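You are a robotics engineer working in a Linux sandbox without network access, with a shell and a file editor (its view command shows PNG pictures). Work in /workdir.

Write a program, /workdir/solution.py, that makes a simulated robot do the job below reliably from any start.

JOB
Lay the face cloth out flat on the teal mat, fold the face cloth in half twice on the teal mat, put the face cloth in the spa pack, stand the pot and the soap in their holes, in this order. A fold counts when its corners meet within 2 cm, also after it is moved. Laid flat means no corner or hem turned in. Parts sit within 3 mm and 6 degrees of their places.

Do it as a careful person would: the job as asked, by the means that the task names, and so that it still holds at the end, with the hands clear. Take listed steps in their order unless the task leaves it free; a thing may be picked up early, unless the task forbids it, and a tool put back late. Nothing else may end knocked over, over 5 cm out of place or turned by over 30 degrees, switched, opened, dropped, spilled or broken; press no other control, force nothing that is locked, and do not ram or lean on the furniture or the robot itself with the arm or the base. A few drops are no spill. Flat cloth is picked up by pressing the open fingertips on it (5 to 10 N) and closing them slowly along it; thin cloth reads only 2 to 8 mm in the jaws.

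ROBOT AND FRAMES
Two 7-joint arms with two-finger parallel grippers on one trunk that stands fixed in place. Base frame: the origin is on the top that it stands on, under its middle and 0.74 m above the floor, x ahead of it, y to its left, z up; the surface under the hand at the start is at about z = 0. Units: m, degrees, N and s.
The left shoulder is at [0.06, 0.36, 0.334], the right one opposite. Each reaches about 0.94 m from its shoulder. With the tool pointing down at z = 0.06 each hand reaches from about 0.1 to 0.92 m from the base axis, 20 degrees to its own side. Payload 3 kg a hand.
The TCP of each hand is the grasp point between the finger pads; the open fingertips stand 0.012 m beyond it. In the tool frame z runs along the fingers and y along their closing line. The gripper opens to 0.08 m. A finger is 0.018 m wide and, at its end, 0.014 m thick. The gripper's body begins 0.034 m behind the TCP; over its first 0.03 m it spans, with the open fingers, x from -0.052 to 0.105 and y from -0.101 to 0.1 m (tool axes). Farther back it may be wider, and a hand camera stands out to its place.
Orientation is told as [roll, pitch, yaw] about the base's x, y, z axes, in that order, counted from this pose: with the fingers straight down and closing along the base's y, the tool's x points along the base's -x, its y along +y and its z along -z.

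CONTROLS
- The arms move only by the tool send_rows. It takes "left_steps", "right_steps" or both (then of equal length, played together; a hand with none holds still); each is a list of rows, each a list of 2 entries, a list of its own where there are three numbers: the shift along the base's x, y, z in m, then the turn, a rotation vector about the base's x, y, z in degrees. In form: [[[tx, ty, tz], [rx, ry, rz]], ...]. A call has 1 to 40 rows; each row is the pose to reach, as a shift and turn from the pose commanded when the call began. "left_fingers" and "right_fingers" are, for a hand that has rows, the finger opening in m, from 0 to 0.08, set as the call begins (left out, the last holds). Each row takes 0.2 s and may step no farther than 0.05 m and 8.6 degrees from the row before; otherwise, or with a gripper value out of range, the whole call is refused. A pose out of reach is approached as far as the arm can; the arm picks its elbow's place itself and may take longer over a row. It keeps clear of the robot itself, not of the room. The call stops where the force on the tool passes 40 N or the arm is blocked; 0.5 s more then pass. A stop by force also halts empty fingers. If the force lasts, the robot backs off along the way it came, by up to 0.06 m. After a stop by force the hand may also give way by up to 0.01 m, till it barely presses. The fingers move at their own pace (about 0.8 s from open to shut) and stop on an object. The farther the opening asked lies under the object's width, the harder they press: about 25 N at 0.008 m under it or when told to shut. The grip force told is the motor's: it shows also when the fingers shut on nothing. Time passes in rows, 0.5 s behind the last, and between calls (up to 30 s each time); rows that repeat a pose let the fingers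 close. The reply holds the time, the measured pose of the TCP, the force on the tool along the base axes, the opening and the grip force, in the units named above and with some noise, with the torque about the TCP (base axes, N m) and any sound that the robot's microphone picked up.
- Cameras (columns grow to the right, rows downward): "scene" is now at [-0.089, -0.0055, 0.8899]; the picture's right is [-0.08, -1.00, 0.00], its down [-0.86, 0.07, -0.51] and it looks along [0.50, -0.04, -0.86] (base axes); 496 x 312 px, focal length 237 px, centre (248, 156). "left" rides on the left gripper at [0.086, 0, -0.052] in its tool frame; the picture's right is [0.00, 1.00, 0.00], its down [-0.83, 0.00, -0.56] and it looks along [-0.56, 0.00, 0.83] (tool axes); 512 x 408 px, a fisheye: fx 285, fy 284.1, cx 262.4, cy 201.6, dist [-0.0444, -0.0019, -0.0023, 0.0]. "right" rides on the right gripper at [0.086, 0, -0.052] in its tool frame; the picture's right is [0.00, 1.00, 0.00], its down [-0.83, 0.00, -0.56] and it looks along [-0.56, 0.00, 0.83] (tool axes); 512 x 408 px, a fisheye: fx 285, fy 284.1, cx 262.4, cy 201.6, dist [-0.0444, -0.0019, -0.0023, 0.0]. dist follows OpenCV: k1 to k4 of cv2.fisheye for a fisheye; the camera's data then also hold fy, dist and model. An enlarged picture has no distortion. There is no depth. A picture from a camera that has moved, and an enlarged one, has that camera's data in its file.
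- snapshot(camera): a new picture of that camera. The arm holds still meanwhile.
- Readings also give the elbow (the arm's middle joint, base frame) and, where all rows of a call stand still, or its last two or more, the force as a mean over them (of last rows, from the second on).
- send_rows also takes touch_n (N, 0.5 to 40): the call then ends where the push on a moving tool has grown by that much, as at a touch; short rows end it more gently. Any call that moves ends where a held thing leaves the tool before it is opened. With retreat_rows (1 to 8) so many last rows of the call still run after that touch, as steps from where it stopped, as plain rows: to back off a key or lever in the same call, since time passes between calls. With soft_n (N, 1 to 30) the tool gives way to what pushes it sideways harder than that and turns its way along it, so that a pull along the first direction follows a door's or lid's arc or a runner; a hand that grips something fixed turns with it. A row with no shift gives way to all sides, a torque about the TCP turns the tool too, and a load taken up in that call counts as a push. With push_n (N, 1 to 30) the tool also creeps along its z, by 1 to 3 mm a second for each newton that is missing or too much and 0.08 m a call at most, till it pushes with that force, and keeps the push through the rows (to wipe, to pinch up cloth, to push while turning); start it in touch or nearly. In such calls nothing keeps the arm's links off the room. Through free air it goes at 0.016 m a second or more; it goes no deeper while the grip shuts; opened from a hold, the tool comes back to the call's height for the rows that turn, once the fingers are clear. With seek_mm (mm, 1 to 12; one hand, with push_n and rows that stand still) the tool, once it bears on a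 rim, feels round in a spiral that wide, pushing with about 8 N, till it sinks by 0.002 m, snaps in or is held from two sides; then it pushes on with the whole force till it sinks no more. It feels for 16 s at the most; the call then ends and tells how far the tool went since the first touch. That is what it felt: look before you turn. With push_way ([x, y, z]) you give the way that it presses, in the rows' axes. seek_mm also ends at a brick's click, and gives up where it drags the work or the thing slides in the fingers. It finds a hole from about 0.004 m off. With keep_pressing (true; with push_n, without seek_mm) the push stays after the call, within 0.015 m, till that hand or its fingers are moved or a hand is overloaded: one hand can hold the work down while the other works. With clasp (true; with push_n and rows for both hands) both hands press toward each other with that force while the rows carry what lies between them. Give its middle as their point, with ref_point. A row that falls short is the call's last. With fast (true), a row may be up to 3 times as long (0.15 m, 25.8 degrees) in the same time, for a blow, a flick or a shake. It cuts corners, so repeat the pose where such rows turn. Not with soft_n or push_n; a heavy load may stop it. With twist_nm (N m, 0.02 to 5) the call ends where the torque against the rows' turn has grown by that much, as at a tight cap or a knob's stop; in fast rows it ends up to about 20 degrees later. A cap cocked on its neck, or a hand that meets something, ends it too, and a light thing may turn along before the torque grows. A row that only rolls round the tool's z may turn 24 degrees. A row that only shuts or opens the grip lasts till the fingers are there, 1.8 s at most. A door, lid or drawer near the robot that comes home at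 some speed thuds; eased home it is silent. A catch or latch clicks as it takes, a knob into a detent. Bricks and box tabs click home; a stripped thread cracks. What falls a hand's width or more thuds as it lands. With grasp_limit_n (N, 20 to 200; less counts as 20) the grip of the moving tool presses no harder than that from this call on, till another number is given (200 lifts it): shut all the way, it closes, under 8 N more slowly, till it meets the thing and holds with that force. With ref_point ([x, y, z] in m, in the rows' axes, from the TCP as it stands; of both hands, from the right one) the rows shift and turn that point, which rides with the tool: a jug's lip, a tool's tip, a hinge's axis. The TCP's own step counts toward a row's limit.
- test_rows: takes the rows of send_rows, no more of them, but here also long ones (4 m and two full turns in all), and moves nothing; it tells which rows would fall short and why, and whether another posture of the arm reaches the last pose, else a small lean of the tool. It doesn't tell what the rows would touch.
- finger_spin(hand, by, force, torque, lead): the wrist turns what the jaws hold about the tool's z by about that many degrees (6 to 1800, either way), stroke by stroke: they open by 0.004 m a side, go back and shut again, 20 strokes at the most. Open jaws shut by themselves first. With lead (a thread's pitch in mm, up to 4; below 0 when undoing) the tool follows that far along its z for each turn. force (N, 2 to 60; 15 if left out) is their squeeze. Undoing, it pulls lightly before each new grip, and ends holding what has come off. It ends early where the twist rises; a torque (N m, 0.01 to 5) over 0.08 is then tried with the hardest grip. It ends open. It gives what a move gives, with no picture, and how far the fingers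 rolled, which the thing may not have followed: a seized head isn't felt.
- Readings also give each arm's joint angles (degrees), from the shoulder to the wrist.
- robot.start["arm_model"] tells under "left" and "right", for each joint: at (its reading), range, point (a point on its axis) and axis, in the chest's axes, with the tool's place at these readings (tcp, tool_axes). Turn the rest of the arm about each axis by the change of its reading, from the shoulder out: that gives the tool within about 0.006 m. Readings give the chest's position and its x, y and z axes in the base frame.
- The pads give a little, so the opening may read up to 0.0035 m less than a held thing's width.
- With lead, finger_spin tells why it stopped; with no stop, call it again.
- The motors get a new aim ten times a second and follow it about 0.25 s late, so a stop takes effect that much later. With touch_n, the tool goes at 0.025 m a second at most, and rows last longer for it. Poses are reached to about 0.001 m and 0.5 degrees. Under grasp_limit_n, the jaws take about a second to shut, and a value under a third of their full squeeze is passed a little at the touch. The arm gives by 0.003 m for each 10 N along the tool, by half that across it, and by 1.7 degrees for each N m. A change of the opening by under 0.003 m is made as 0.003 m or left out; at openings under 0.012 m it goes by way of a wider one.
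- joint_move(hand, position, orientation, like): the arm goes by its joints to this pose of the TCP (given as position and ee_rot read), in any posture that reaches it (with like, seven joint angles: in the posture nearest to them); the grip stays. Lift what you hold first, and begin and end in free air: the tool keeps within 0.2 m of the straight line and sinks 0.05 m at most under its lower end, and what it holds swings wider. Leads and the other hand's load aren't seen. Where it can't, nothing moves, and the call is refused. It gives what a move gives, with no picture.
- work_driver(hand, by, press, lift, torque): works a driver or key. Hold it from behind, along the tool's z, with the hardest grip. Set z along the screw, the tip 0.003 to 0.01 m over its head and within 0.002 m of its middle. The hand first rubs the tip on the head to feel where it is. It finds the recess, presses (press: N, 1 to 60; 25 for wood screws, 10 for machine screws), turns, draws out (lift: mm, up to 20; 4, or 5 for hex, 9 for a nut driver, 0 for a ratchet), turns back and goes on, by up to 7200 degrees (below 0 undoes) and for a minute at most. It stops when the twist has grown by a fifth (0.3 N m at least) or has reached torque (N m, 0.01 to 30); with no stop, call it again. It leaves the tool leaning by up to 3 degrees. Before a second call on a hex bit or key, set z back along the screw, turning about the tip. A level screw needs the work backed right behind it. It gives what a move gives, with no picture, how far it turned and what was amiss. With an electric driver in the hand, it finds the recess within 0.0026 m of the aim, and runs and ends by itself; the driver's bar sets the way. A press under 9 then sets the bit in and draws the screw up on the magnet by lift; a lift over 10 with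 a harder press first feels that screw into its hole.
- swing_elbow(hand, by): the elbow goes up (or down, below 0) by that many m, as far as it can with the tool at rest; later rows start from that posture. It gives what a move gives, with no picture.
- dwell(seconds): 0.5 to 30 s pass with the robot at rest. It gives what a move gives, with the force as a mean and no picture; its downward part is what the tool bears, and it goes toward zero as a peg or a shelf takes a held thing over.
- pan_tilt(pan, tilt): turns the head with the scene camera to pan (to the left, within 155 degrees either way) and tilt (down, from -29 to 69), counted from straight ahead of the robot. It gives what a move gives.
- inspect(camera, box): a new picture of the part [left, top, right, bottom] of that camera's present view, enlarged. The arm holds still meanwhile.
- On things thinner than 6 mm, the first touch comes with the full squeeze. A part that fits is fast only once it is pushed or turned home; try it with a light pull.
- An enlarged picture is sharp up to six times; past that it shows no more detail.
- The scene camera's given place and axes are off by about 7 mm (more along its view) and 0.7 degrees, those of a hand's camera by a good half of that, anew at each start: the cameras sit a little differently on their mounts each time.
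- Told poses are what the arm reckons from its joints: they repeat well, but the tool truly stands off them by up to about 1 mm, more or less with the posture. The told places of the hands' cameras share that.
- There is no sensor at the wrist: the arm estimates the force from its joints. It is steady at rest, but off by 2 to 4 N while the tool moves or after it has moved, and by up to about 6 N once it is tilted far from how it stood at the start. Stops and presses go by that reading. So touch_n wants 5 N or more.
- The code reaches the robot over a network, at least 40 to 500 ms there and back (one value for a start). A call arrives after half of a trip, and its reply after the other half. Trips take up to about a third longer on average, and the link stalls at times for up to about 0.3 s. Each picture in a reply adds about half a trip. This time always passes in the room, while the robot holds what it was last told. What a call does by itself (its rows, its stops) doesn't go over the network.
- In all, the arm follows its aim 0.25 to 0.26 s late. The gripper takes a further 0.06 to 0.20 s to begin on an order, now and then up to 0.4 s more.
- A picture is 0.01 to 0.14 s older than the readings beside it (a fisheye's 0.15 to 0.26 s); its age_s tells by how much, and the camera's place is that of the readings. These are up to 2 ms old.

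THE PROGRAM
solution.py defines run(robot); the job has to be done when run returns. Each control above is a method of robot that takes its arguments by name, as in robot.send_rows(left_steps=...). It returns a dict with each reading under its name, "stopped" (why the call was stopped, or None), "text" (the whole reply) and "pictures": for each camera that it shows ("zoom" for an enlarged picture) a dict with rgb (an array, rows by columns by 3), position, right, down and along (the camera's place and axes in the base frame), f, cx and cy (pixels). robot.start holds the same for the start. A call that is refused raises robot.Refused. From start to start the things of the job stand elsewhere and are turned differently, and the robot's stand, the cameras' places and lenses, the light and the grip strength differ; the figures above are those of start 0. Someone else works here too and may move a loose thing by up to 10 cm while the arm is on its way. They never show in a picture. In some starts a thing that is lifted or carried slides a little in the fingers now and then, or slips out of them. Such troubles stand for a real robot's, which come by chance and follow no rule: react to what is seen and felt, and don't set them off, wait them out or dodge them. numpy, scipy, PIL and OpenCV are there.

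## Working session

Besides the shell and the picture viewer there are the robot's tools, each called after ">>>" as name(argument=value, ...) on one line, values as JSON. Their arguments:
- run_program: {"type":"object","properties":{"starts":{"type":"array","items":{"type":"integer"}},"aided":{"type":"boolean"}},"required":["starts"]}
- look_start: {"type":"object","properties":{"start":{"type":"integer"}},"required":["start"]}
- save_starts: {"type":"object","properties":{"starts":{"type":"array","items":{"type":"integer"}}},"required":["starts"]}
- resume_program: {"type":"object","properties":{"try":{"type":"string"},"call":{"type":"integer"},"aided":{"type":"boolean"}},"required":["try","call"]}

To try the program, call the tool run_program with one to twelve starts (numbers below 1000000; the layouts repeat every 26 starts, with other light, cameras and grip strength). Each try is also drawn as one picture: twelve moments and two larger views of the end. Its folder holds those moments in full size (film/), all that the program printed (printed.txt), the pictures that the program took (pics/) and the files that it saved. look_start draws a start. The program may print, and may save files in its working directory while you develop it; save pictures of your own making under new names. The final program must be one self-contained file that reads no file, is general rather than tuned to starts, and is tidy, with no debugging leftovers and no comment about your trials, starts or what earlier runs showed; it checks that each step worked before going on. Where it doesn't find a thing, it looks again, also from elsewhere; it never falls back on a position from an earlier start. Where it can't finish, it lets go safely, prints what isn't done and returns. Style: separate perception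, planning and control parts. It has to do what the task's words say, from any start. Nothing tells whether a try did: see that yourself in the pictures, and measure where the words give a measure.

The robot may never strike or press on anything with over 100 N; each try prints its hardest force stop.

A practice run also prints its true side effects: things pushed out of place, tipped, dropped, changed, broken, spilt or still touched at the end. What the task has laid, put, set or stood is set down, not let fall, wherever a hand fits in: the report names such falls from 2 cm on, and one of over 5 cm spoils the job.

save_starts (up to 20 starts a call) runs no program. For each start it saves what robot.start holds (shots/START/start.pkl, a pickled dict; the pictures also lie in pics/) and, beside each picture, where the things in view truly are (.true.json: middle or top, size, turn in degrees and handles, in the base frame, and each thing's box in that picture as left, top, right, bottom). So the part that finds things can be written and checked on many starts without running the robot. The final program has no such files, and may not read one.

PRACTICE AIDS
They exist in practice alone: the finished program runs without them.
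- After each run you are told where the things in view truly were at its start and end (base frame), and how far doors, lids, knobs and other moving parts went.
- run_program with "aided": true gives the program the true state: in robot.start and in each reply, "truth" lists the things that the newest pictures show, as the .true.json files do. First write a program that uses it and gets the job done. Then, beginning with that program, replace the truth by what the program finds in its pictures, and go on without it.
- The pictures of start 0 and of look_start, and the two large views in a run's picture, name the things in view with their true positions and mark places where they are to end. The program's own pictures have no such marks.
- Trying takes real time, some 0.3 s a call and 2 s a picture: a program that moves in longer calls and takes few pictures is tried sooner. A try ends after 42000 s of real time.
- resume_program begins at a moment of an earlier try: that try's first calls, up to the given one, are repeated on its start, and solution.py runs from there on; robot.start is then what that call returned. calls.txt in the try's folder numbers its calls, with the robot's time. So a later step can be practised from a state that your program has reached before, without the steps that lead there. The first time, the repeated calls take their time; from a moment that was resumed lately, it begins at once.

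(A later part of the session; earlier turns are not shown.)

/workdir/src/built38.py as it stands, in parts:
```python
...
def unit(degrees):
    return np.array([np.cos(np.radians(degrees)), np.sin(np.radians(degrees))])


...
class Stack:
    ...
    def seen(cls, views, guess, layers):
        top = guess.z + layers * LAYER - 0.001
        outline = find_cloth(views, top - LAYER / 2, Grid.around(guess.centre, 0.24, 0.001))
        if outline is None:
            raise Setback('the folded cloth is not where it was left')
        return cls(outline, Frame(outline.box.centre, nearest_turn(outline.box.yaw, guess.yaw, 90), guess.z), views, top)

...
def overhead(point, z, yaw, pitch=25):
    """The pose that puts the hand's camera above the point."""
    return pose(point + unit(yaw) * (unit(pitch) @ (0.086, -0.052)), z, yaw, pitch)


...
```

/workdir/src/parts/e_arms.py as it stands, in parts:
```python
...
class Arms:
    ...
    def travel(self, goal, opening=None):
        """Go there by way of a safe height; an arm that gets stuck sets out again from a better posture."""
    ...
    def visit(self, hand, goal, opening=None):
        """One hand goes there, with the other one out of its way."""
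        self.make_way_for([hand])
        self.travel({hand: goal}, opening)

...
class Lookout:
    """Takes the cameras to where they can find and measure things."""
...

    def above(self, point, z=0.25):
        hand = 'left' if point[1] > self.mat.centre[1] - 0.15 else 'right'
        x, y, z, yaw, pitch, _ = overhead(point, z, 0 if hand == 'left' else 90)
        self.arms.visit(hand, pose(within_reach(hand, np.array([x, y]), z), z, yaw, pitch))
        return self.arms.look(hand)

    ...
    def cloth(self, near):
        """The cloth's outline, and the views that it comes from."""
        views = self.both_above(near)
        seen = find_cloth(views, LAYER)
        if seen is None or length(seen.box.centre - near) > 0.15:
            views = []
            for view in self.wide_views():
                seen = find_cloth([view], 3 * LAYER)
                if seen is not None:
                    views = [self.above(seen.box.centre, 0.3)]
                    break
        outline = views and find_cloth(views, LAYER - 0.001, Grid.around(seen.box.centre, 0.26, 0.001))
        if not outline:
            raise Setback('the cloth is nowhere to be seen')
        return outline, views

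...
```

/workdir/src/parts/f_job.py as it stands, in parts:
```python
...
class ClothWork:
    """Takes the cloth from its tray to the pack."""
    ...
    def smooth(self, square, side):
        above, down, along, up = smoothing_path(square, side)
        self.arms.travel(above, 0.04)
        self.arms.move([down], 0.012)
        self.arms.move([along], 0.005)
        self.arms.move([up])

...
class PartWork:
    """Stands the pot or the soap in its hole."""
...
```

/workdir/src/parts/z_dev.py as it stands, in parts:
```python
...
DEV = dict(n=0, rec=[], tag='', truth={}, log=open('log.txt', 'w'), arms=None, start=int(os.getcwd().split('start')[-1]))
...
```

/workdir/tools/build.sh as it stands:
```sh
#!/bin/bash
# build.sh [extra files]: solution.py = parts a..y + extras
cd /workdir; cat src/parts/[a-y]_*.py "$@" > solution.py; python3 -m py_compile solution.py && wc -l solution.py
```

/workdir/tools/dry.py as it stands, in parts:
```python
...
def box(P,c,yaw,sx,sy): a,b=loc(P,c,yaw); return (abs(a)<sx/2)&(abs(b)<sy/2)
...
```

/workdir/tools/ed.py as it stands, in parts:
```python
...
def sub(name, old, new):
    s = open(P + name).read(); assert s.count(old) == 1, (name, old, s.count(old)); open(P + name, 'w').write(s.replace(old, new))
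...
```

```bash
cd /workdir && for d in runs/038_start*; do echo == $d; grep -E "RES fold1|STR final|LAY |GAP|ACCEPTED|forced" $d/log.txt | sed -E 's/ at \[[^]]*\] -?[0-9.]+ z0.0//; s/TRUE open.*//; s/ +/ /g' | cut -c1-150; done | head -260
```

```text
== runs/038_start208
 88 179.8 RES fold1 size [316, 156] area 0.498 w [150, 144] 
 88 179.8 STR final 3012 top 17 side 1 bottom [70, 2] moving [0, 12] still [1, 11]
 98 209.0 LAY mat top 63 at [73, 74] x [-1, 0, -6, -2] u [-10, 0, 5, -71] z [3, 6, 17, 38] S 76
 105 226.7 LAY mat top 36 at [70, 75] x [0, 0, -6, 0] u [-10, 0, 5, -5] z [3, 5, 14, 20] S 16
 121 244.4 GAP 16.9 heights [5.0, 10.5, 17.8]
 127 258.3 LAY mat top 36 at [73, 72] x [0, 0, -6, 0] u [-10, 0, 5, -5] z [3, 5, 14, 20] S 16
 142 302.6 LAY pack top 46 at [81, 65] x [-9, 0, -6, -7] u [1, 0, 1, -12] z [7, 10, 19, 25] S 13
 158 320.9 GAP 13.8 heights [11.2, 21.2]
 158 320.9 RES ACCEPTED TRUE [579, 244] 85.0 tilt 0 foot 0.0
 158 320.9 SETBACK forced redo
 205 417.8 RES fold1 size [311, 160] area 0.500 w [149, 146] 
 205 417.8 STR final 3012 top 19 side 1 bottom [69, 2] moving [0, 8] still [3, 7]
 215 446.1 LAY mat top 63 at [69, 75] x [3, 0, 0, 0] u [-8, 0, 4, -81] z [3, 7, 16, 34] S 85
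 222 463.6 LAY mat top 37 at [70, 75] x [3, 0, 0, 4] u [-8, 0, 4, -9] z [3, 7, 14, 21] S 14
 238 481.8 GAP 15.1 heights [3.3, 10.2, 17.2, 21.2]
 244 496.2 LAY mat top 37 at [70, 75] x [3, 0, 0, 4] u [-8, 0, 4, -9] z [3, 7, 14, 21] S 14
 259 538.5 LAY pack top 41 at [81, 66] x [-8, 0, -13, -12] u [2, 0, 5, -8] z [7, 11, 19, 25] S 14
 275 555.3 GAP 14.7 heights [5.5, 11.2, 17.8]
 275 555.3 RES ACCEPTED TRUE [579, 244] 85.0 tilt 0 foot 0.0
== runs/038_start209
 131 258.6 RES fold1 size [312, 160] area 0.494 w [149, 146] 
 131 258.6 STR final 3012 top 17 side 1 bottom [66, 0] moving [-4, 6] still [-5, 7]
 143 283.9 RES fold1 size [303, 158] area 0.483 w [147, 146] 
 143 283.9 STR final 3012 top 19 side 1 bottom [66, 1] moving [-4, 4] still [-4, 6]
 153 311.5 LAY mat top 34 at [76, 79] x [-4, 0, 0, -3] u [-5, 0, -11, -24] z [3, 8, 16, 22] S 24
 170 332.2 GAP 24.1 heights [11.0]
 239 467.7 RES fold1 size [309, 157] area 0.487 w [147, 148] 
 239 467.7 STR final 1032 top 19 side 1 bottom [66, 1] moving [-2, 4] still [-6, 6]
 249 495.2 LAY mat top 37 at [69, 74] x [-5, 0, 3, 4] u [-7, 0, 5, -9] z [3, 9, 15, 20] S 14
 265 509.9 GAP 15.4 heights [16.0]
 271 523.1 LAY mat top 37 at [67, 74] x [-5, 0, 3, 4] u [-7, 0, 5, -9] z [3, 9, 15, 20] S 14
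 286 567.6 LAY pack top 53 at [81, 52] x [-10, 0, -7, -10] u [-5, 0, 14, 6] z [7, 13, 17, 24] S 19
 302 581.5 GAP 19.0 heights [9.2, 14.5]
 394 754.3 RES fold1 size [310, 157] area 0.490 w [147, 149] 
 394 754.3 STR final 2103 top 16 side -1 bottom [67, 3] moving [-5, 6] still [-7, 10]
 404 783.2 LAY mat top 59 at [73, 72] x [-7, 0, 1, -9] u [-8, 0, 3, -76] z [3, 10, 17, 43] S 79
 411 798.5 LAY mat top 35 at [73, 72] x [-7, 0, 1, -2] u [-8, 0, 4, -9] z [3, 9, 16, 22] S 14
 428 820.7 GAP 15.2 heights [19.5]
 435 835.6 LAY mat top 35 at [72, 74] x [-7, 0, 1, -2] u [-8, 0, 4, -9] z [3, 9, 16, 22] S 14
 450 873.8 LAY pack top 40 at [80, 69] x [-19, 0, -8, -10] u [2, 0, 3, -11] z [7, 14, 22, 28] S 20
 466 887.9 GAP 16.8 heights [12.5, 18.3]
 466 887.9 RES ACCEPTED TRUE [567, 345] 90.0 tilt 0 foot 0.0
== runs/038_start210
 89 182.6 RES fold1 size [309, 158] area 0.493 w [150, 150] 
 89 182.6 STR final 3012 top 16 side 1 bottom [67, -2] moving [-5, 3] still [-11, 4]
 99 210.9 LAY mat top 60 at [72, 76] x [-9, 0, 5, -2] u [-3, 0, 5, -77] z [3, 6, 16, 33] S 82
 106 227.1 LAY mat top 34 at [71, 76] x [-9, 0, 5, 4] u [-3, 0, 5, -12] z [3, 6, 16, 21] S 17
 122 243.4 GAP 19.2 heights [17.5]
 129 258.2 LAY mat top 35 at [71, 76] x [-9, 0, 5, 4] u [-3, 0, 5, -13] z [3, 6, 16, 21] S 18
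 145 274.3 GAP 19.6 heights [17.5]
 271 552.4 RES fold1 size [312, 158] area 0.485 w [147, 149] 
 271 552.4 STR final 2301 top 17 side -1 bottom [56, 8] moving [-7, 5] still [-20, 24]
 281 581.8 LAY mat top 54 at [78, 78] x [-22, 0, -5, -9] u [-23, 0, -67, -85] z [2, 9, 44, 27] S 85
 288 598.2 LAY mat top 34 at [73, 74] x [-23, 0, -1, -4] u [-23, 0, 2, -7] z [2, 6, 24, 29] S 33
 304 616.6 GAP 14.0 heights [11.0, 24.8]
 310 630.8 LAY mat top 34 at [72, 75] x [-22, 0, -1, -4] u [-24, 0, 2, -7] z [2, 6, 24, 29] S 33
 325 673.4 LAY pack top 38 at [77, 63] x [-14, 0, -11, -10] u [-4, 0, 12, 4] z [7, 7, 19, 25] S 16
 341 690.2 GAP inf heights [7.0, 15.0]
== runs/038_start211
 100 218.3 RES fold1 size [310, 160] area 0.494 w [148, 147] 
 100 218.3 STR final 3012 top 17 side 1 bottom [67, 2] moving [-2, 9] still [-2, 9]
 110 247.7 LAY mat top 36 at [67, 75] x [-3, 0, 1, 5] u [-7, 0, 4, -9] z [3, 8, 16, 19] S 14
 126 266.1 GAP 14.1 heights [16.5, 20.5]
 132 280.2 LAY mat top 36 at [65, 75] x [-3, 0, 1, 5] u [-7, 0, 4, -9] z [3, 8, 16, 19] S 14
 147 324.9 LAY pack top 46 at [77, 56] x [-14, 0, -6, -1] u [6, 0, 13, -2] z [8, 10, 21, 24] S 16
 163 342.7 GAP 17.2 heights [9.8, 18.5]
 163 342.7 RES ACCEPTED TRUE [579, 343] 87.0 tilt 0 foot 0.0
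 163 342.7 SETBACK forced redo
 228 480.3 RES fold1 size [308, 159] area 0.493 w [147, 147] 
 228 480.3 STR final 2103 top 17 side -1 bottom [66, 2] moving [3, 5] still [-9, 6]
 238 509.5 LAY mat top 33 at [70, 75] x [-9, 0, 5, 8] u [-4, 0, 0, -16] z [3, 8, 16, 24] S 21
 255 534.3 GAP 18.2 heights [8.2, 15.8, 24.0]
 262 552.3 LAY mat top 33 at [70, 76] x [-9, 0, 5, 8] u [-4, 0, 0, -16] z [3, 8, 16, 24] S 21
 277 591.2 LAY pack top 38 at [81, 70] x [-11, 0, -13, -11] u [0, 0, 5, -7] z [7, 12, 20, 29] S 13
 293 608.2 GAP 16.2 heights [10.2, 14.5]
 293 608.2 RES ACCEPTED TRUE [579, 343] 87.0 tilt 0 foot 0.0
== runs/038_start212
 86 156.3 RES fold1 size [310, 156] area 0.489 w [149, 143] 
 86 156.3 STR final 3012 top 17 side 1 bottom [69, -1] moving [-5, 6] still [-1, 7]
 96 184.4 LAY mat top 54 at [64, 79] x [0, 0, 11, 1] u [-6, 0, -37, -78] z [3, 8, 46, 31] S 78
 103 199.7 LAY mat top 32 at [72, 69] x [-1, 0, 0, -3] u [-6, 0, 4, 0] z [3, 8, 15, 22] S 10
 119 214.0 GAP 12.8 heights [10.5, 18.5]
 125 227.1 LAY mat top 32 at [73, 69] x [-1, 0, 0, -3] u [-6, 0, 4, 0] z [3, 8, 15, 22] S 10
 140 267.7 LAY pack top 42 at [80, 71] x [-7, 0, -12, -11] u [-3, 0, 3, -12] z [7, 11, 21, 25] S 16
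 156 283.6 GAP 15.8 heights [9.2, 16.0]
 156 283.6 RES ACCEPTED TRUE [576, 343] 89.0 tilt 0 foot 0.0
 156 283.6 SETBACK forced redo
 251 464.4 RES fold1 size [311, 159] area 0.491 w [149, 144] 
 251 464.4 STR final 3012 top 17 side 1 bottom [66, -1] moving [-1, 5] still [-3, 7]
 261 490.7 LAY mat top 38 at [76, 67] x [-3, 0, -8, -2] u [-5, 0, 13, -7] z [3, 8, 18, 21] S 21
 278 512.3 GAP 20.9 heights [8.2, 16.0]
 353 661.1 RES fold1 size [311, 162] area 0.500 w [150, 147] 
 353 661.1 STR final 3012 top 19 side 1 bottom [68, 6] moving [-3, 15] still [6, 11]
 363 691.6 LAY mat top 34 at [68, 75] x [5, 0, 3, 5] u [-12, 0, 5, -4] z [3, 5, 15, 20] S 17
 379 706.1 GAP 17.9 heights [3.5, 16.2, 23.2]
 385 718.4 LAY mat top 34 at [69, 73] x [5, 0, 3, 5] u [-12, 0, 5, -4] z [3, 5, 15, 20] S 17
 400 759.4 LAY pack top 42 at [82, 64] x [-4, 0, -16, -11] u [4, 0, 8, -3] z [7, 11, 22, 24] S 17
 416 773.0 GAP 18.8 heights [3.3, 10.0, 17.2]
 416 773.0 RES ACCEPTED TRUE [576, 343] 89.0 tilt 0 foot 0.0
== runs/038_start213
 91 156.3 RES fold1 size [313, 158] area 0.489 w [148, 145] 
 91 156.3 STR final 3012 top 18 side 1 bottom [66, 1] moving [-4, 9] still [-1, 9]
 101 182.8 LAY mat top 63 at [69, 78] x [-2, 0, -2, -3] u [-9, 0, 2, -82] z [3, 8, 19, 36] S 84
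 108 197.1 LAY mat top 36 at [68, 78] x [-1, 0, -2, 1] u [-9, 0, 2, -10] z [3, 8, 16, 21] S 12
 124 208.4 GAP 13.3 heights [11.8, 16.2, 24.8]
 130 219.7 LAY mat top 36 at [68, 78] x [-1, 0, -2, 1] u [-9, 0, 2, -10] z [3, 8, 16, 21] S 12
 145 257.7 LAY pack top 48 at [79, 63] x [-8, 0, -4, -3] u [4, 0, 1, -18] z [7, 11, 20, 25] S 23
 161 269.7 GAP 23.0 heights [2.3, 11.5]
 292 509.3 RES fold1 size [311, 159] area 0.488 w [146, 148] 
 292 509.3 STR final 2103 top 17 side -1 bottom [68, 4] moving [-2, 9] still [-6, 12]
 302 534.4 LAY mat top 32 at [77, 75] x [-6, 0, -4, -2] u [-11, 0, 2, -12] z [3, 7, 16, 20] S 14
 318 547.2 GAP 14.8 heights [11.2, 17.2]
 324 558.2 LAY mat top 32 at [75, 77] x [-5, 0, -4, -1] u [-11, 0, 2, -12] z [3, 7, 16, 20] S 14
 339 595.8 LAY pack top 39 at [81, 67] x [-12, 0, -10, -12] u [-1, 0, 5, -5] z [7, 10, 20, 26] S 13
 355 608.5 GAP 14.3 heights [8.8, 16.0]
 355 608.5 RES ACCEPTED TRUE [571, 375] -99.0 tilt 0 foot 0.0
== runs/038_start214
 79 132.4 RES fold1 size [310, 160] area 0.490 w [150, 150] 
 79 132.4 STR final 3012 top 17 side 1 bottom [65, 2] moving [-5, 8] still [-8, 7]
 89 158.1 LAY mat top 34 at [72, 68] x [-8, 0, 3, 5] u [-4, 0, 13, -7] z [3, 7, 14, 20] S 20
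 105 169.3 GAP 20.8 heights [18.0, 23.2]
 112 181.7 LAY mat top 34 at [72, 68] x [-8, 0, 3, 5] u [-4, 0, 13, -7] z [3, 7, 14, 20] S 20
 128 193.0 GAP 20.5 heights [18.8]
 135 205.5 LAY mat top 34 at [73, 68] x [-8, 0, 3, 5] u [-4, 0, 13, -6] z [3, 7, 14, 20] S 20
 151 218.8 GAP 20.0 heights [18.8]
 210 327.6 RES fold1 size [311, 159] area 0.494 w [151, 144] 
 210 327.6 STR final 3012 top 18 side 1 bottom [68, 0] moving [-1, 8] still [1, 7]
 220 352.4 LAY mat top 53 at [70, 77] x [1, 0, -2, -2] u [-7, 0, -7, -80] z [3, 7, 37, 32] S 80
 227 366.8 LAY mat top 37 at [72, 54] x [0, 0, -4, -9] u [-7, 0, 3, 23] z [3, 7, 14, 11] S 32
 243 378.8 GAP 33.4 heights [3.0, 9.0, 15.5]
 250 392.3 LAY mat top 36 at [72, 56] x [0, 0, -4, -10] u [-7, 0, 3, 22] z [3, 7, 14, 11] S 31
 266 403.7 GAP 32.3 heights [3.0, 9.8, 15.0, 15.8]
 390 621.0 RES fold1 size [305, 158] area 0.485 w [148, 148] 
 390 621.0 STR final 2301 top 19 side -1 bottom [64, -3] moving [-6, 1] still [-9, 2]
 400 646.6 LAY mat top 50 at [65, 75] x [-7, 0, 11, 4] u [-1, 0, -55, -65] z [11, 14, 37, 31] S 65
 417 664.7 GAP 31.6 heights [10.8, 15.5, 18.3]
== runs/038_start215
 160 320.6 RES fold1 size [304, 157] area 0.489 w [146, 146] 
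 160 320.6 STR final 2301 top 19 side -1 bottom [71, -1] moving [6, 7] still [3, 5]
 170 347.0 LAY mat top 55 at [65, 79] x [2, 0, 0, 0] u [-5, 0, -4, -89] z [3, 8, 22, 36] S 89
 177 362.5 LAY mat top 38 at [66, 79] x [2, 0, 0, 6] u [-5, 0, -4, -15] z [3, 8, 16, 22] S 17
 193 376.3 GAP 17.9 heights [2.8, 8.8, 17.5]
 199 388.6 LAY mat top 38 at [68, 77] x [2, 0, 0, 6] u [-5, 0, -4, -16] z [3, 8, 16, 22] S 17
 214 428.4 LAY pack top 63 at [69, 65] x [-6, 0, -8, -27] u [-4, 0, -3, -6] z [7, 11, 22, 63] S 28
 230 442.2 GAP 52.1 heights [10.2]
 398 766.5 RES fold1 size [313, 160] area 0.494 w [147, 144] 
 398 766.5 STR final 3012 top 17 side 1 bottom [66, 4] moving [-2, 11] still [-3, 12]
 408 792.8 LAY mat top 37 at [73, 77] x [-3, 0, -4, 2] u [-11, 0, -1, -15] z [3, 8, 17, 20] S 16
 425 814.8 GAP 15.4 heights [10.0]
 432 829.3 LAY mat top 37 at [71, 78] x [-2, 0, -4, 2] u [-11, 0, -1, -15] z [3, 8, 17, 20] S 16
 447 865.7 LAY pack top 43 at [71, 73] x [-7, 0, -6, 1] u [-2, 0, -1, -17] z [7, 11, 20, 23] S 18
 463 880.4 GAP 17.3 heights [9.8, 23.5]
 463 880.4 RES ACCEPTED TRUE [578, 337] 91.0 tilt 0 foot 0.0
== runs/038_start216
 86 174.6 RES fold1 size [312, 160] area 0.490 w [149, 146] 
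 86 174.6 STR final 3012 top 17 side 1 bottom [66, 1] moving [-4, 5] still [-3, 9]
 96 204.9 LAY mat top 62 at [71, 73] x [-4, 0, 0, -3] u [-7, 0, 4, -73] z [3, 7, 17, 33] S 77
 103 222.4 LAY mat top 36 at [69, 73] x [-3, 0, 0, 1] u [-7, 0, 4, -8] z [3, 7, 15, 21] S 12
 119 241.1 GAP 12.1 heights [10.5, 16.5]
 125 255.9 LAY mat top 36 at [70, 74] x [-3, 0, 0, 1] u [-7, 0, 4, -8] z [3, 7, 15, 21] S 12
 140 302.8 LAY pack top 47 at [84, 57] x [-15, 0, -11, -13] u [5, 0, 10, -7] z [9, 11, 20, 26] S 17
 156 321.6 GAP 18.8 heights [10.2, 16.2]
 271 566.9 RES fold1 size [311, 157] area 0.489 w [149, 152] 
 271 566.9 STR final 1032 top 19 side 1 bottom [66, 3] moving [-7, 7] still [-9, 9]
 281 595.9 LAY mat top 49 at [71, 78] x [-8, 0, 3, 0] u [-8, 0, -19, -64] z [3, 8, 39, 37] S 64
 288 612.6 LAY mat top 36 at [70, 76] x [-8, 0, 0, -6] u [-8, 0, 0, -8] z [3, 8, 14, 21] S 11
 305 636.0 GAP 10.1 heights [9.0]
 312 653.9 LAY mat top 36 at [71, 76] x [-8, 0, 0, -6] u [-8, 0, 0, -8] z [3, 8, 14, 21] S 11
 327 697.3 LAY pack top 61 at [82, 58] x [-15, 0, -7, -8] u [-8, 0, 9, -5] z [7, 10, 16, 23] S 19
 343 714.5 GAP 13.8 heights [8.2, 13.2]
 343 714.5 RES ACCEPTED TRUE [565, 345] 88.0 tilt 0 foot 0.0
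== runs/038_start217
 88 167.0 RES fold1 size [310, 161] area 0.492 w [149, 145] 
 88 167.0 STR final 3012 top 18 side 1 bottom [65, 2] moving [-4, 6] still [-2, 9]
 98 193.8 LAY mat top 37 at [65, 77] x [-2, 0, 3, 5] u [-9, 0, 1, -12] z [3, 7, 16, 21] S 13
 114 208.0 GAP 14.4 heights [16.5, 19.8]
 120 220.6 LAY mat top 37 at [65, 77] x [-2, 0, 3, 5] u [-9, 0, 1, -12] z [3, 7, 16, 21] S 13
 135 259.2 LAY pack top 42 at [78, 63] x [-8, 0, -5, -6] u [4, 0, 4, -12] z [8, 11, 19, 26] S 16
 151 272.0 GAP 16.8 heights [3.5, 10.5]
 151 272.0 RES ACCEPTED TRUE [575, 340] 93.0 tilt 0 foot 0.0
 151 272.0 SETBACK forced redo
 221 405.2 RES fold1 size [311, 160] area 0.495 w [150, 146] 
 221 405.2 STR final 3012 top 17 side 1 bottom [64, 1] moving [-7, 6] still [-7, 7]
 231 430.6 LAY mat top 33 at [76, 75] x [-7, 0, -1, -4] u [-6, 0, 0, -13] z [3, 8, 17, 22] S 13
 247 443.2 GAP 14.4 heights [10.5]
 253 454.9 LAY mat top 33 at [74, 76] x [-7, 0, -1, -3] u [-6, 0, 0, -13] z [3, 8, 17, 22] S 13
 268 497.6 LAY pack top 41 at [79, 71] x [-9, 0, -9, -11] u [-1, 0, 4, -9] z [7, 12, 21, 27] S 14
 284 510.1 GAP inf heights [7.5, 15.5]
 360 654.9 RES fold1 size [307, 159] area 0.490 w [149, 145] 
 360 654.9 STR final 3012 top 17 side 1 bottom [66, -2] moving [-2, 2] still [-6, 4]
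 370 682.4 LAY mat top 35 at [71, 73] x [-7, 0, 2, 6] u [-4, 0, 7, -13] z [3, 7, 13, 19] S 20
 386 695.0 GAP 21.1 heights [15.0, 22.2]
 393 708.3 LAY mat top 35 at [70, 73] x [-7, 0, 2, 6] u [-4, 0, 7, -13] z [3, 7, 13, 19] S 20
 409 721.0 GAP 21.1 heights [15.5, 22.2]
 416 734.2 LAY mat top 35 at [70, 73] x [-7, 0, 2, 6] u [-4, 0, 7, -13] z [3, 7, 13, 19] S 20
 432 747.1 GAP 21.0 heights [15.3, 22.2]
== runs/038_start218
== runs/038_start220
 91 171.8 RES fold1 size [308, 160] area 0.488 w [147, 148] 
 91 171.8 STR final 3012 top 17 side 1 bottom [65, 0] moving [-1, 5] still [-8, 5]
 101 199.8 LAY mat top 33 at [73, 76] x [-7, 0, 1, 5] u [-4, 0, 3, -13] z [3, 7, 16, 20] S 16
 117 214.6 GAP 17.3 heights [9.0, 17.5, 21.2]
 123 227.2 LAY mat top 33 at [72, 75] x [-7, 0, 1, 5] u [-4, 0, 3, -13] z [3, 7, 16, 20] S 16
 138 266.8 LAY pack top 46 at [78, 68] x [-4, 0, -8, -12] u [-1, 0, 4, -6] z [7, 12, 21, 26] S 13
 154 281.2 GAP 13.1 heights [10.5, 16.8]
 154 281.2 RES ACCEPTED TRUE [581, 339] 94.0 tilt 0 foot 0.0
 154 281.2 SETBACK forced redo
 223 414.5 RES fold1 size [309, 157] area 0.494 w [144, 150] 
 223 414.5 STR final 2103 top 19 side -1 bottom [68, -1] moving [-5, 8] still [-2, 4]
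 233 441.1 LAY mat top 32 at [72, 77] x [-2, 0, 0, 4] u [-6, 0, 0, -14] z [3, 13, 19, 22] S 15
 250 463.0 GAP 16.6 heights [11.8]
 257 478.5 LAY mat top 32 at [71, 77] x [-2, 0, 0, 4] u [-6, 0, 0, -14] z [3, 13, 19, 22] S 15
 272 515.6 LAY pack top 45 at [81, 66] x [-3, 0, -14, -10] u [1, 0, 8, -13] z [8, 19, 21, 25] S 21
 288 530.1 GAP inf heights [2.8, 14.5, 15.3]
 350 651.4 RES fold1 size [315, 166] area 0.518 w [151, 149] 
 350 651.4 STR final 2103 top 18 side -1 bottom [68, 8] moving [3, 16] still [14, 17]
 360 677.8 LAY mat top 37 at [56, 85] x [12, 0, 8, 16] u [-16, 0, -22, -32] z [3, 15, 16, 23] S 35
 376 692.2 GAP 37.8 heights [2.3, 14.0, 23.8]
 383 706.1 LAY mat top 37 at [56, 85] x [12, 0, 8, 16] u [-17, 0, -22, -32] z [3, 15, 16, 21] S 35
 399 720.6 GAP 36.0 heights [2.8, 14.2]
 406 734.5 LAY mat top 37 at [55, 85] x [12, 0, 8, 16] u [-16, 0, -22, -32] z [3, 15, 16, 21] S 35
 422 751.4 GAP 36.5 heights [1.7, 14.2, 19.8]
```

```bash
cd /workdir && grep -n -B14 -A10 "out of reach" runs/038_start216/log.txt | cut -c1-200 | head -90; sed -n '258,268p' runs/038_start216/calls.txt | cut -c1-250
```

```text
88- 241  500.2 cloth area 0.884 corners [([654, -156], 75), ([652, -7], 117), ([649, 9], 128), ([648, 86], 8), ([632, 90], -49), ([606, 78], 80), ([578, 68], 120), ([554, 108], 156), ([647, 143], 51),
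89- 241  500.2 >> lay_again
90- 246  512.1 gather l [386, 142, 15] w3.9 g34 r [380, -130, 16] w3.6 g43
91- 246  512.1 pinch l [386, 142, 15] w3.9 g34 r [380, -130, 16] w3.6 g43
92- 247  515.7 carried l w3.6 g34 r w3.6 g43
93- 248  517.0 carried l w3.6 g34 r w3.6 g43
94- 254  526.1 cloth area 0.974 corners [([649, -156], 76), ([641, 148], 88), ([343, 148], 86), ([348, -149], 84)] flat TRUE open 1.00 top 8 sides [301, 300, 295, 297] mid [496, -2]
95- 254  526.1 RES flat TRUE open 1.00 top 8 sides [301, 300, 295, 297] mid [496, -2]
96- 254  526.1 CLASS 1032 side 1 way 1 layers [1, 0, 3, 2] warp [-2, 14]
97- 254  526.1 >> fold_once
98- 258  536.1 gather l [497, 129, 16] w3.9 g43 r [502, -131, 16] w3.9 g43
99- 258  536.1 pinch l [497, 129, 16] w3.9 g43 r [502, -131, 16] w3.9 g43
100- 259  539.4 carried l w3.6 g43 r w3.9 g42
101- 262  546.6 >> fold_twice
102: 263  548.5    TXT send_rows right hand out of reach, approached as far as the arm can: row 3 (row 3: joint 5, 6 at its end (1 is at the shoulder); short by 0.021 m and 0.0 degrees)
103: 263  548.5 SETBACK a pose is out of reach
104- 263  548.5 >> unwind
105- 265  555.3 >> unwind
106: 266  556.5    TXT send_rows right hand out of reach, approached as far as the arm can: row 1 (row 1: joint 5, 6 at its end (1 is at the shoulder); short by 0.024 m and 0.0 degrees)
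107: 266  556.5 SETBACK a pose is out of reach
108- 271  566.9 cloth area 0.490 corners [([528, -155], 78), ([514, 156], 92), ([366, 150], 88), ([372, -143], 89)]  TRUE open 0.52 top 19 c0-c3 [8, -303, -3] c1-c2 [6, -301, -1]
109- 271  566.9 RES fold1 size [311, 157] area 0.489 at [449.2, -1.3] 1.2 z0.0 w [149, 152] TRUE open 0.52 top 19 c0-c3 [8, -303, -3] c1-c2 [6, -301, -1]
110- 271  566.9 STR final                  1032 top 19 side 1 bottom [66, 3] moving [-7, 7] still [-9, 9]
111- 276  582.4 gather l [460, 121, 18] w8.4 g39
112- 276  582.4 pinch l [460, 121, 18] w8.4 g39
113- 281  595.9 stack 4 size [159, 152] area 0.235 at [460.4, -57.3] 0.0 z0.0 CURLED TRUE open 0.26 top 49 x [1, -7, 1, 4] y [-23, -15, 41, -4] z [8, 3, 37, 39] SPREAD 64
114- 281  595.9 LAY mat     top 49 at [71, 78] x [-8, 0, 3, 0] u [-8, 0, -19, -64] z [3, 8, 39, 37] S 64
115- 281  595.9 >> smooth
116- 288  612.6 stack 4 size [156, 154] area 0.247 at [457.3, -62.1] 2.5 z0.0  TRUE open 0.27 top 36 x [3, -5, -3, 3] y [-4, 4, 4, -4] z [8, 3, 21, 14] SPREAD 11
117- 288  612.6 LAY mat     top 36 at [70, 76] x [-8, 0, 0, -6] u [-8, 0, 0, -8] z [3, 8, 14, 21] S 11
258 536.1 s send_rows
259 539.4 s send_rows
260 543.4 s send_rows
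261 545.0 s send_rows
262 546.6 s send_rows
263 548.5 s send_rows
264 549.8 s send_rows
265 555.3 s joint_move
266 556.5 s send_rows
267 561.4 s joint_move
268 565.5 s send_rows
```

```bash
cd /workdir && for d in runs/038_start*; do echo == $d; grep -E "SETBACK|unwind" $d/log.txt | cut -c1-150; done
```

```text
== runs/038_start208
 158  320.9 SETBACK forced redo
 275  555.3 SETBACK the pot does not sit in its hole
 321  642.4 SETBACK the soap does not sit in its hole
== runs/038_start209
  57  110.1 SETBACK a pose is out of reach
  60  119.2 SETBACK a pose is out of reach
  62  121.4 SETBACK a pose is out of reach
  62  121.4 >> unwind
  64  125.6 >> unwind
 139  278.4 SETBACK the fingers caught too little of the cloth
 171  336.7 SETBACK a pose is out of reach
 171  336.7 >> unwind
 172  337.7 SETBACK a pose is out of reach
 174  345.0 SETBACK a pose is out of reach
 302  581.5 SETBACK the corners do not meet in the pack
 466  887.9 SETBACK the pot does not sit in its hole
== runs/038_start210
 145  274.3 SETBACK the corners do not meet after the second fold
 191  373.3 SETBACK stopped in row 3 (left hand): the held thing left the tool; the commanded pose is now the measured one
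 206  413.5 SETBACK a pose is out of reach
 341  690.2 SETBACK the corners do not meet in the pack
== runs/038_start211
 163  342.7 SETBACK forced redo
 293  608.2 SETBACK the pot does not sit in its hole
 337  678.5 SETBACK the soap does not sit in its hole
 368  726.7 SETBACK stopped in row 1 (left hand): the force on the tool passed its limit at 40 N (the readings are from after the stop); the commanded
== runs/038_start212
 156  283.6 SETBACK forced redo
 279  517.6 SETBACK a pose is out of reach
 279  517.6 >> unwind
 280  518.5 SETBACK a pose is out of reach
 282  525.6 SETBACK a pose is out of reach
 416  773.0 SETBACK the pot does not sit in its hole
 451  816.1 SETBACK stopped in row 7 (left hand): the held thing left the tool; the commanded pose is now the measured one
 452  819.4 SETBACK the fingers lost their hold
 489  869.3 SETBACK stopped in row 10 (left hand): the held thing left the tool; the commanded pose is now the measured one
 490  873.4 SETBACK the fingers lost their hold
== runs/038_start213
 161  269.7 SETBACK the corners do not meet in the pack
 355  608.5 SETBACK the pot does not sit in its hole
 385  641.2 SETBACK the pot has moved
 430  696.3 SETBACK the soap does not sit in its hole
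== runs/038_start214
 151  218.8 SETBACK the corners do not meet after the second fold
 266  403.7 SETBACK the corners do not meet after the second fold
 418  670.5 SETBACK a pose is out of reach
 418  670.5 >> unwind
 419  672.0 SETBACK a pose is out of reach
 421  678.7 SETBACK a pose is out of reach
 434  698.2 SETBACK stopped in row 3 (left hand): the held thing left the tool; the commanded pose is now the measured one
== runs/038_start215
  97  195.4 SETBACK the fingers lost their hold
 230  442.2 SETBACK the corners do not meet in the pack
 328  630.0 SETBACK a pose is out of reach
 463  880.4 SETBACK the pot does not sit in its hole
== runs/038_start216
 156  321.6 SETBACK the corners do not meet in the pack
 263  548.5 SETBACK a pose is out of reach
 263  548.5 >> unwind
 265  555.3 >> unwind
 266  556.5 SETBACK a pose is out of reach
 343  714.5 SETBACK the pot does not sit in its hole
 387  787.9 SETBACK the soap does not sit in its hole
== runs/038_start217
 151  272.0 SETBACK forced redo
 284  510.1 SETBACK the corners do not meet in the pack
 432  747.1 SETBACK the corners do not meet after the second fold
 445  770.6 SETBACK stopped in row 3 (left hand): the held thing left the tool; the commanded pose is now the measured one
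== runs/038_start218
== runs/038_start220
 154  281.2 SETBACK forced redo
 288  530.1 SETBACK the corners do not meet in the pack
 422  751.4 SETBACK the corners do not meet after the second fold
```

```bash
cd /workdir && cat > /tmp/e1.py <<'EOF'
from ed import *
sub('f_job.py', "        self.arms.travel(above, 0.04)\n", "        self.arms.visit('left', above['left'], 0.04)\n")
sub('e_arms.py', """    def above(self, point, z=0.25):
        hand = 'left' if point[1] > self.mat.centre[1] - 0.15 else 'right'
        x, y, z, yaw, pitch, _ = overhead(point, z, 0 if hand == 'left' else 90)
""", """    def above(self, point, z=0.25, beyond=0.0):
        \"\"\"A view from above the point, or from beyond it, so that the fingers hide less of what lies there.\"\"\"
        hand, yaw = ('left', 0) if point[1] > self.mat.centre[1] - 0.15 else ('right', 90)
        x, y, z, yaw, pitch, _ = overhead(point + unit(yaw) * beyond, z, yaw)
""")
sub('e_arms.py', "views = [self.above(seen.box.centre, 0.3)]", "views = [self.above(seen.box.centre, 0.3, 0.06)]")
EOF
PYTHONPATH=tools python3 /tmp/e1.py
cat > src/x45.py <<'EOF'


# ---- experiment 45 ----
class Late(Exception): pass
_check, _settle, _again, _part = ClothWork.check_stowed, ClothWork.settle, Lookout.cloth, PartWork.carry_out
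def check(self, place, side, limit): return _check(self, place, side, np.inf if self.arms.state['t'] > 600 else limit)
def settle(self, place, side, limit): return _settle(self, place, side, np.inf if self.arms.state['t'] > 600 else limit)
def cloth(self, near):
    if self.arms.state['t'] > 780 and DEV['tag'] != 'fold_once': raise Late('out of time')
    return _again(self, near)
def part(self):
    if self.arms.state['t'] > 900: raise Late('out of time')
    _part(self)
ClothWork.check_stowed, ClothWork.settle, Lookout.cloth, PartWork.carry_out = check, settle, cloth, part
EOF
tools/build.sh && for s in 0 5 10; do python3 tools/dry.py $s; done; tools/build.sh src/parts/z_dev.py src/x45.py && python3 tools/dry.py 3; tail -5 /tmp/dry_start3/log.txt; grep -c ERR /tmp/dry_start3/log.txt; df -h /workdir | tail -1; nproc; cat tools/expo.py | head -40
```

```text
1803 solution.py
Not done: lay out, fold and stow the cloth (the cloth does not lie flat)
Not done: stand the pot in its hole
Not done: stand the soap in its hole
Not done: lay out, fold and stow the cloth (the cloth does not lie flat)
Not done: stand the pot in its hole
Not done: stand the soap in its hole
Not done: lay out, fold and stow the cloth (the cloth does not lie flat)
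Not done: stand the pot in its hole
Not done: stand the soap in its hole
1950 solution.py
Not done: lay out, fold and stow the cloth (out of time)
Not done: stand the pot in its hole
Not done: stand the soap in its hole

 541  786.4 >> restore_tray
 545  793.6 tray [449.1, -335.2] 129.0 z0.0 False 
 553  813.6 tray [408.1, -243.3] 129.0 z0.0 False 
 554  816.7 END real 27 s
1
/dev/vda        252G  2.2G   79G   3% /
2
import sys; sys.path.insert(0,'/workdir/tools')
from off import *
rows=[]
for d in sorted(glob.glob('/workdir/shots/*'),key=lambda d:int(d.split('/')[-1])):
    s=int(d.split('/')[-1]); C=cams(); T=json.load(open(d+'/pics/000_scene.true.json'))['things']; mat=next(t for t in T if t['name']=='teal mat')['top']; out=[s]
    for k in('left','right','scene'):
        v=view(d+'/pics/000_%s.png'%k,C); P=M.raised(M.TABLE.xy[::3,::3].reshape(-1,2),0); P=P[v.sees(P)]
        rgb=np.stack([v.sample(v.rgb[...,i],P) for i in range(3)],-1); onmat=(np.abs(P[:,:2]-mat[:2])<0.17).all(1)
        off=(np.abs(P[:,:2]-mat[:2])>0.22).any(1)&v.shows('grey',P)
        out+=[np.median(rgb[onmat,1]) if onmat.sum()>30 else np.nan,np.median(rgb[off,1]) if off.sum()>30 else np.nan]
    rows.append(out)
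R=np.array(rows); np.save('/workdir/view/expo.npy',R); np.set_printoptions(suppress=True,precision=0,linewidth=200)
print('mat/table green: left, right, scene'); print(np.nanpercentile(R[:,1:],[0,5,25,50,75,90,95,100],axis=0))
for c,n in((1,'left'),(3,'right'),(5,'scene')):
    o=R[np.argsort(np.nan_to_num(R[:,c],nan=np.nanmedian(R[:,c])))]; print(n,'darkest',[(int(r[0]),int(r[c]),int(np.nan_to_num(r[c+1]))) for r in o[:6]],'\n  brightest',[(int(r[0]),int(r[c]),int(np.nan_to_num(r[c+1]))) for r in o[-12:]])
print(R[[i for i,r in enumerate(R) if 188<=r[0]<=220]])dry ok 593 997
dry ok 576 976
dry ok 576 959
dry ok 481 817
```

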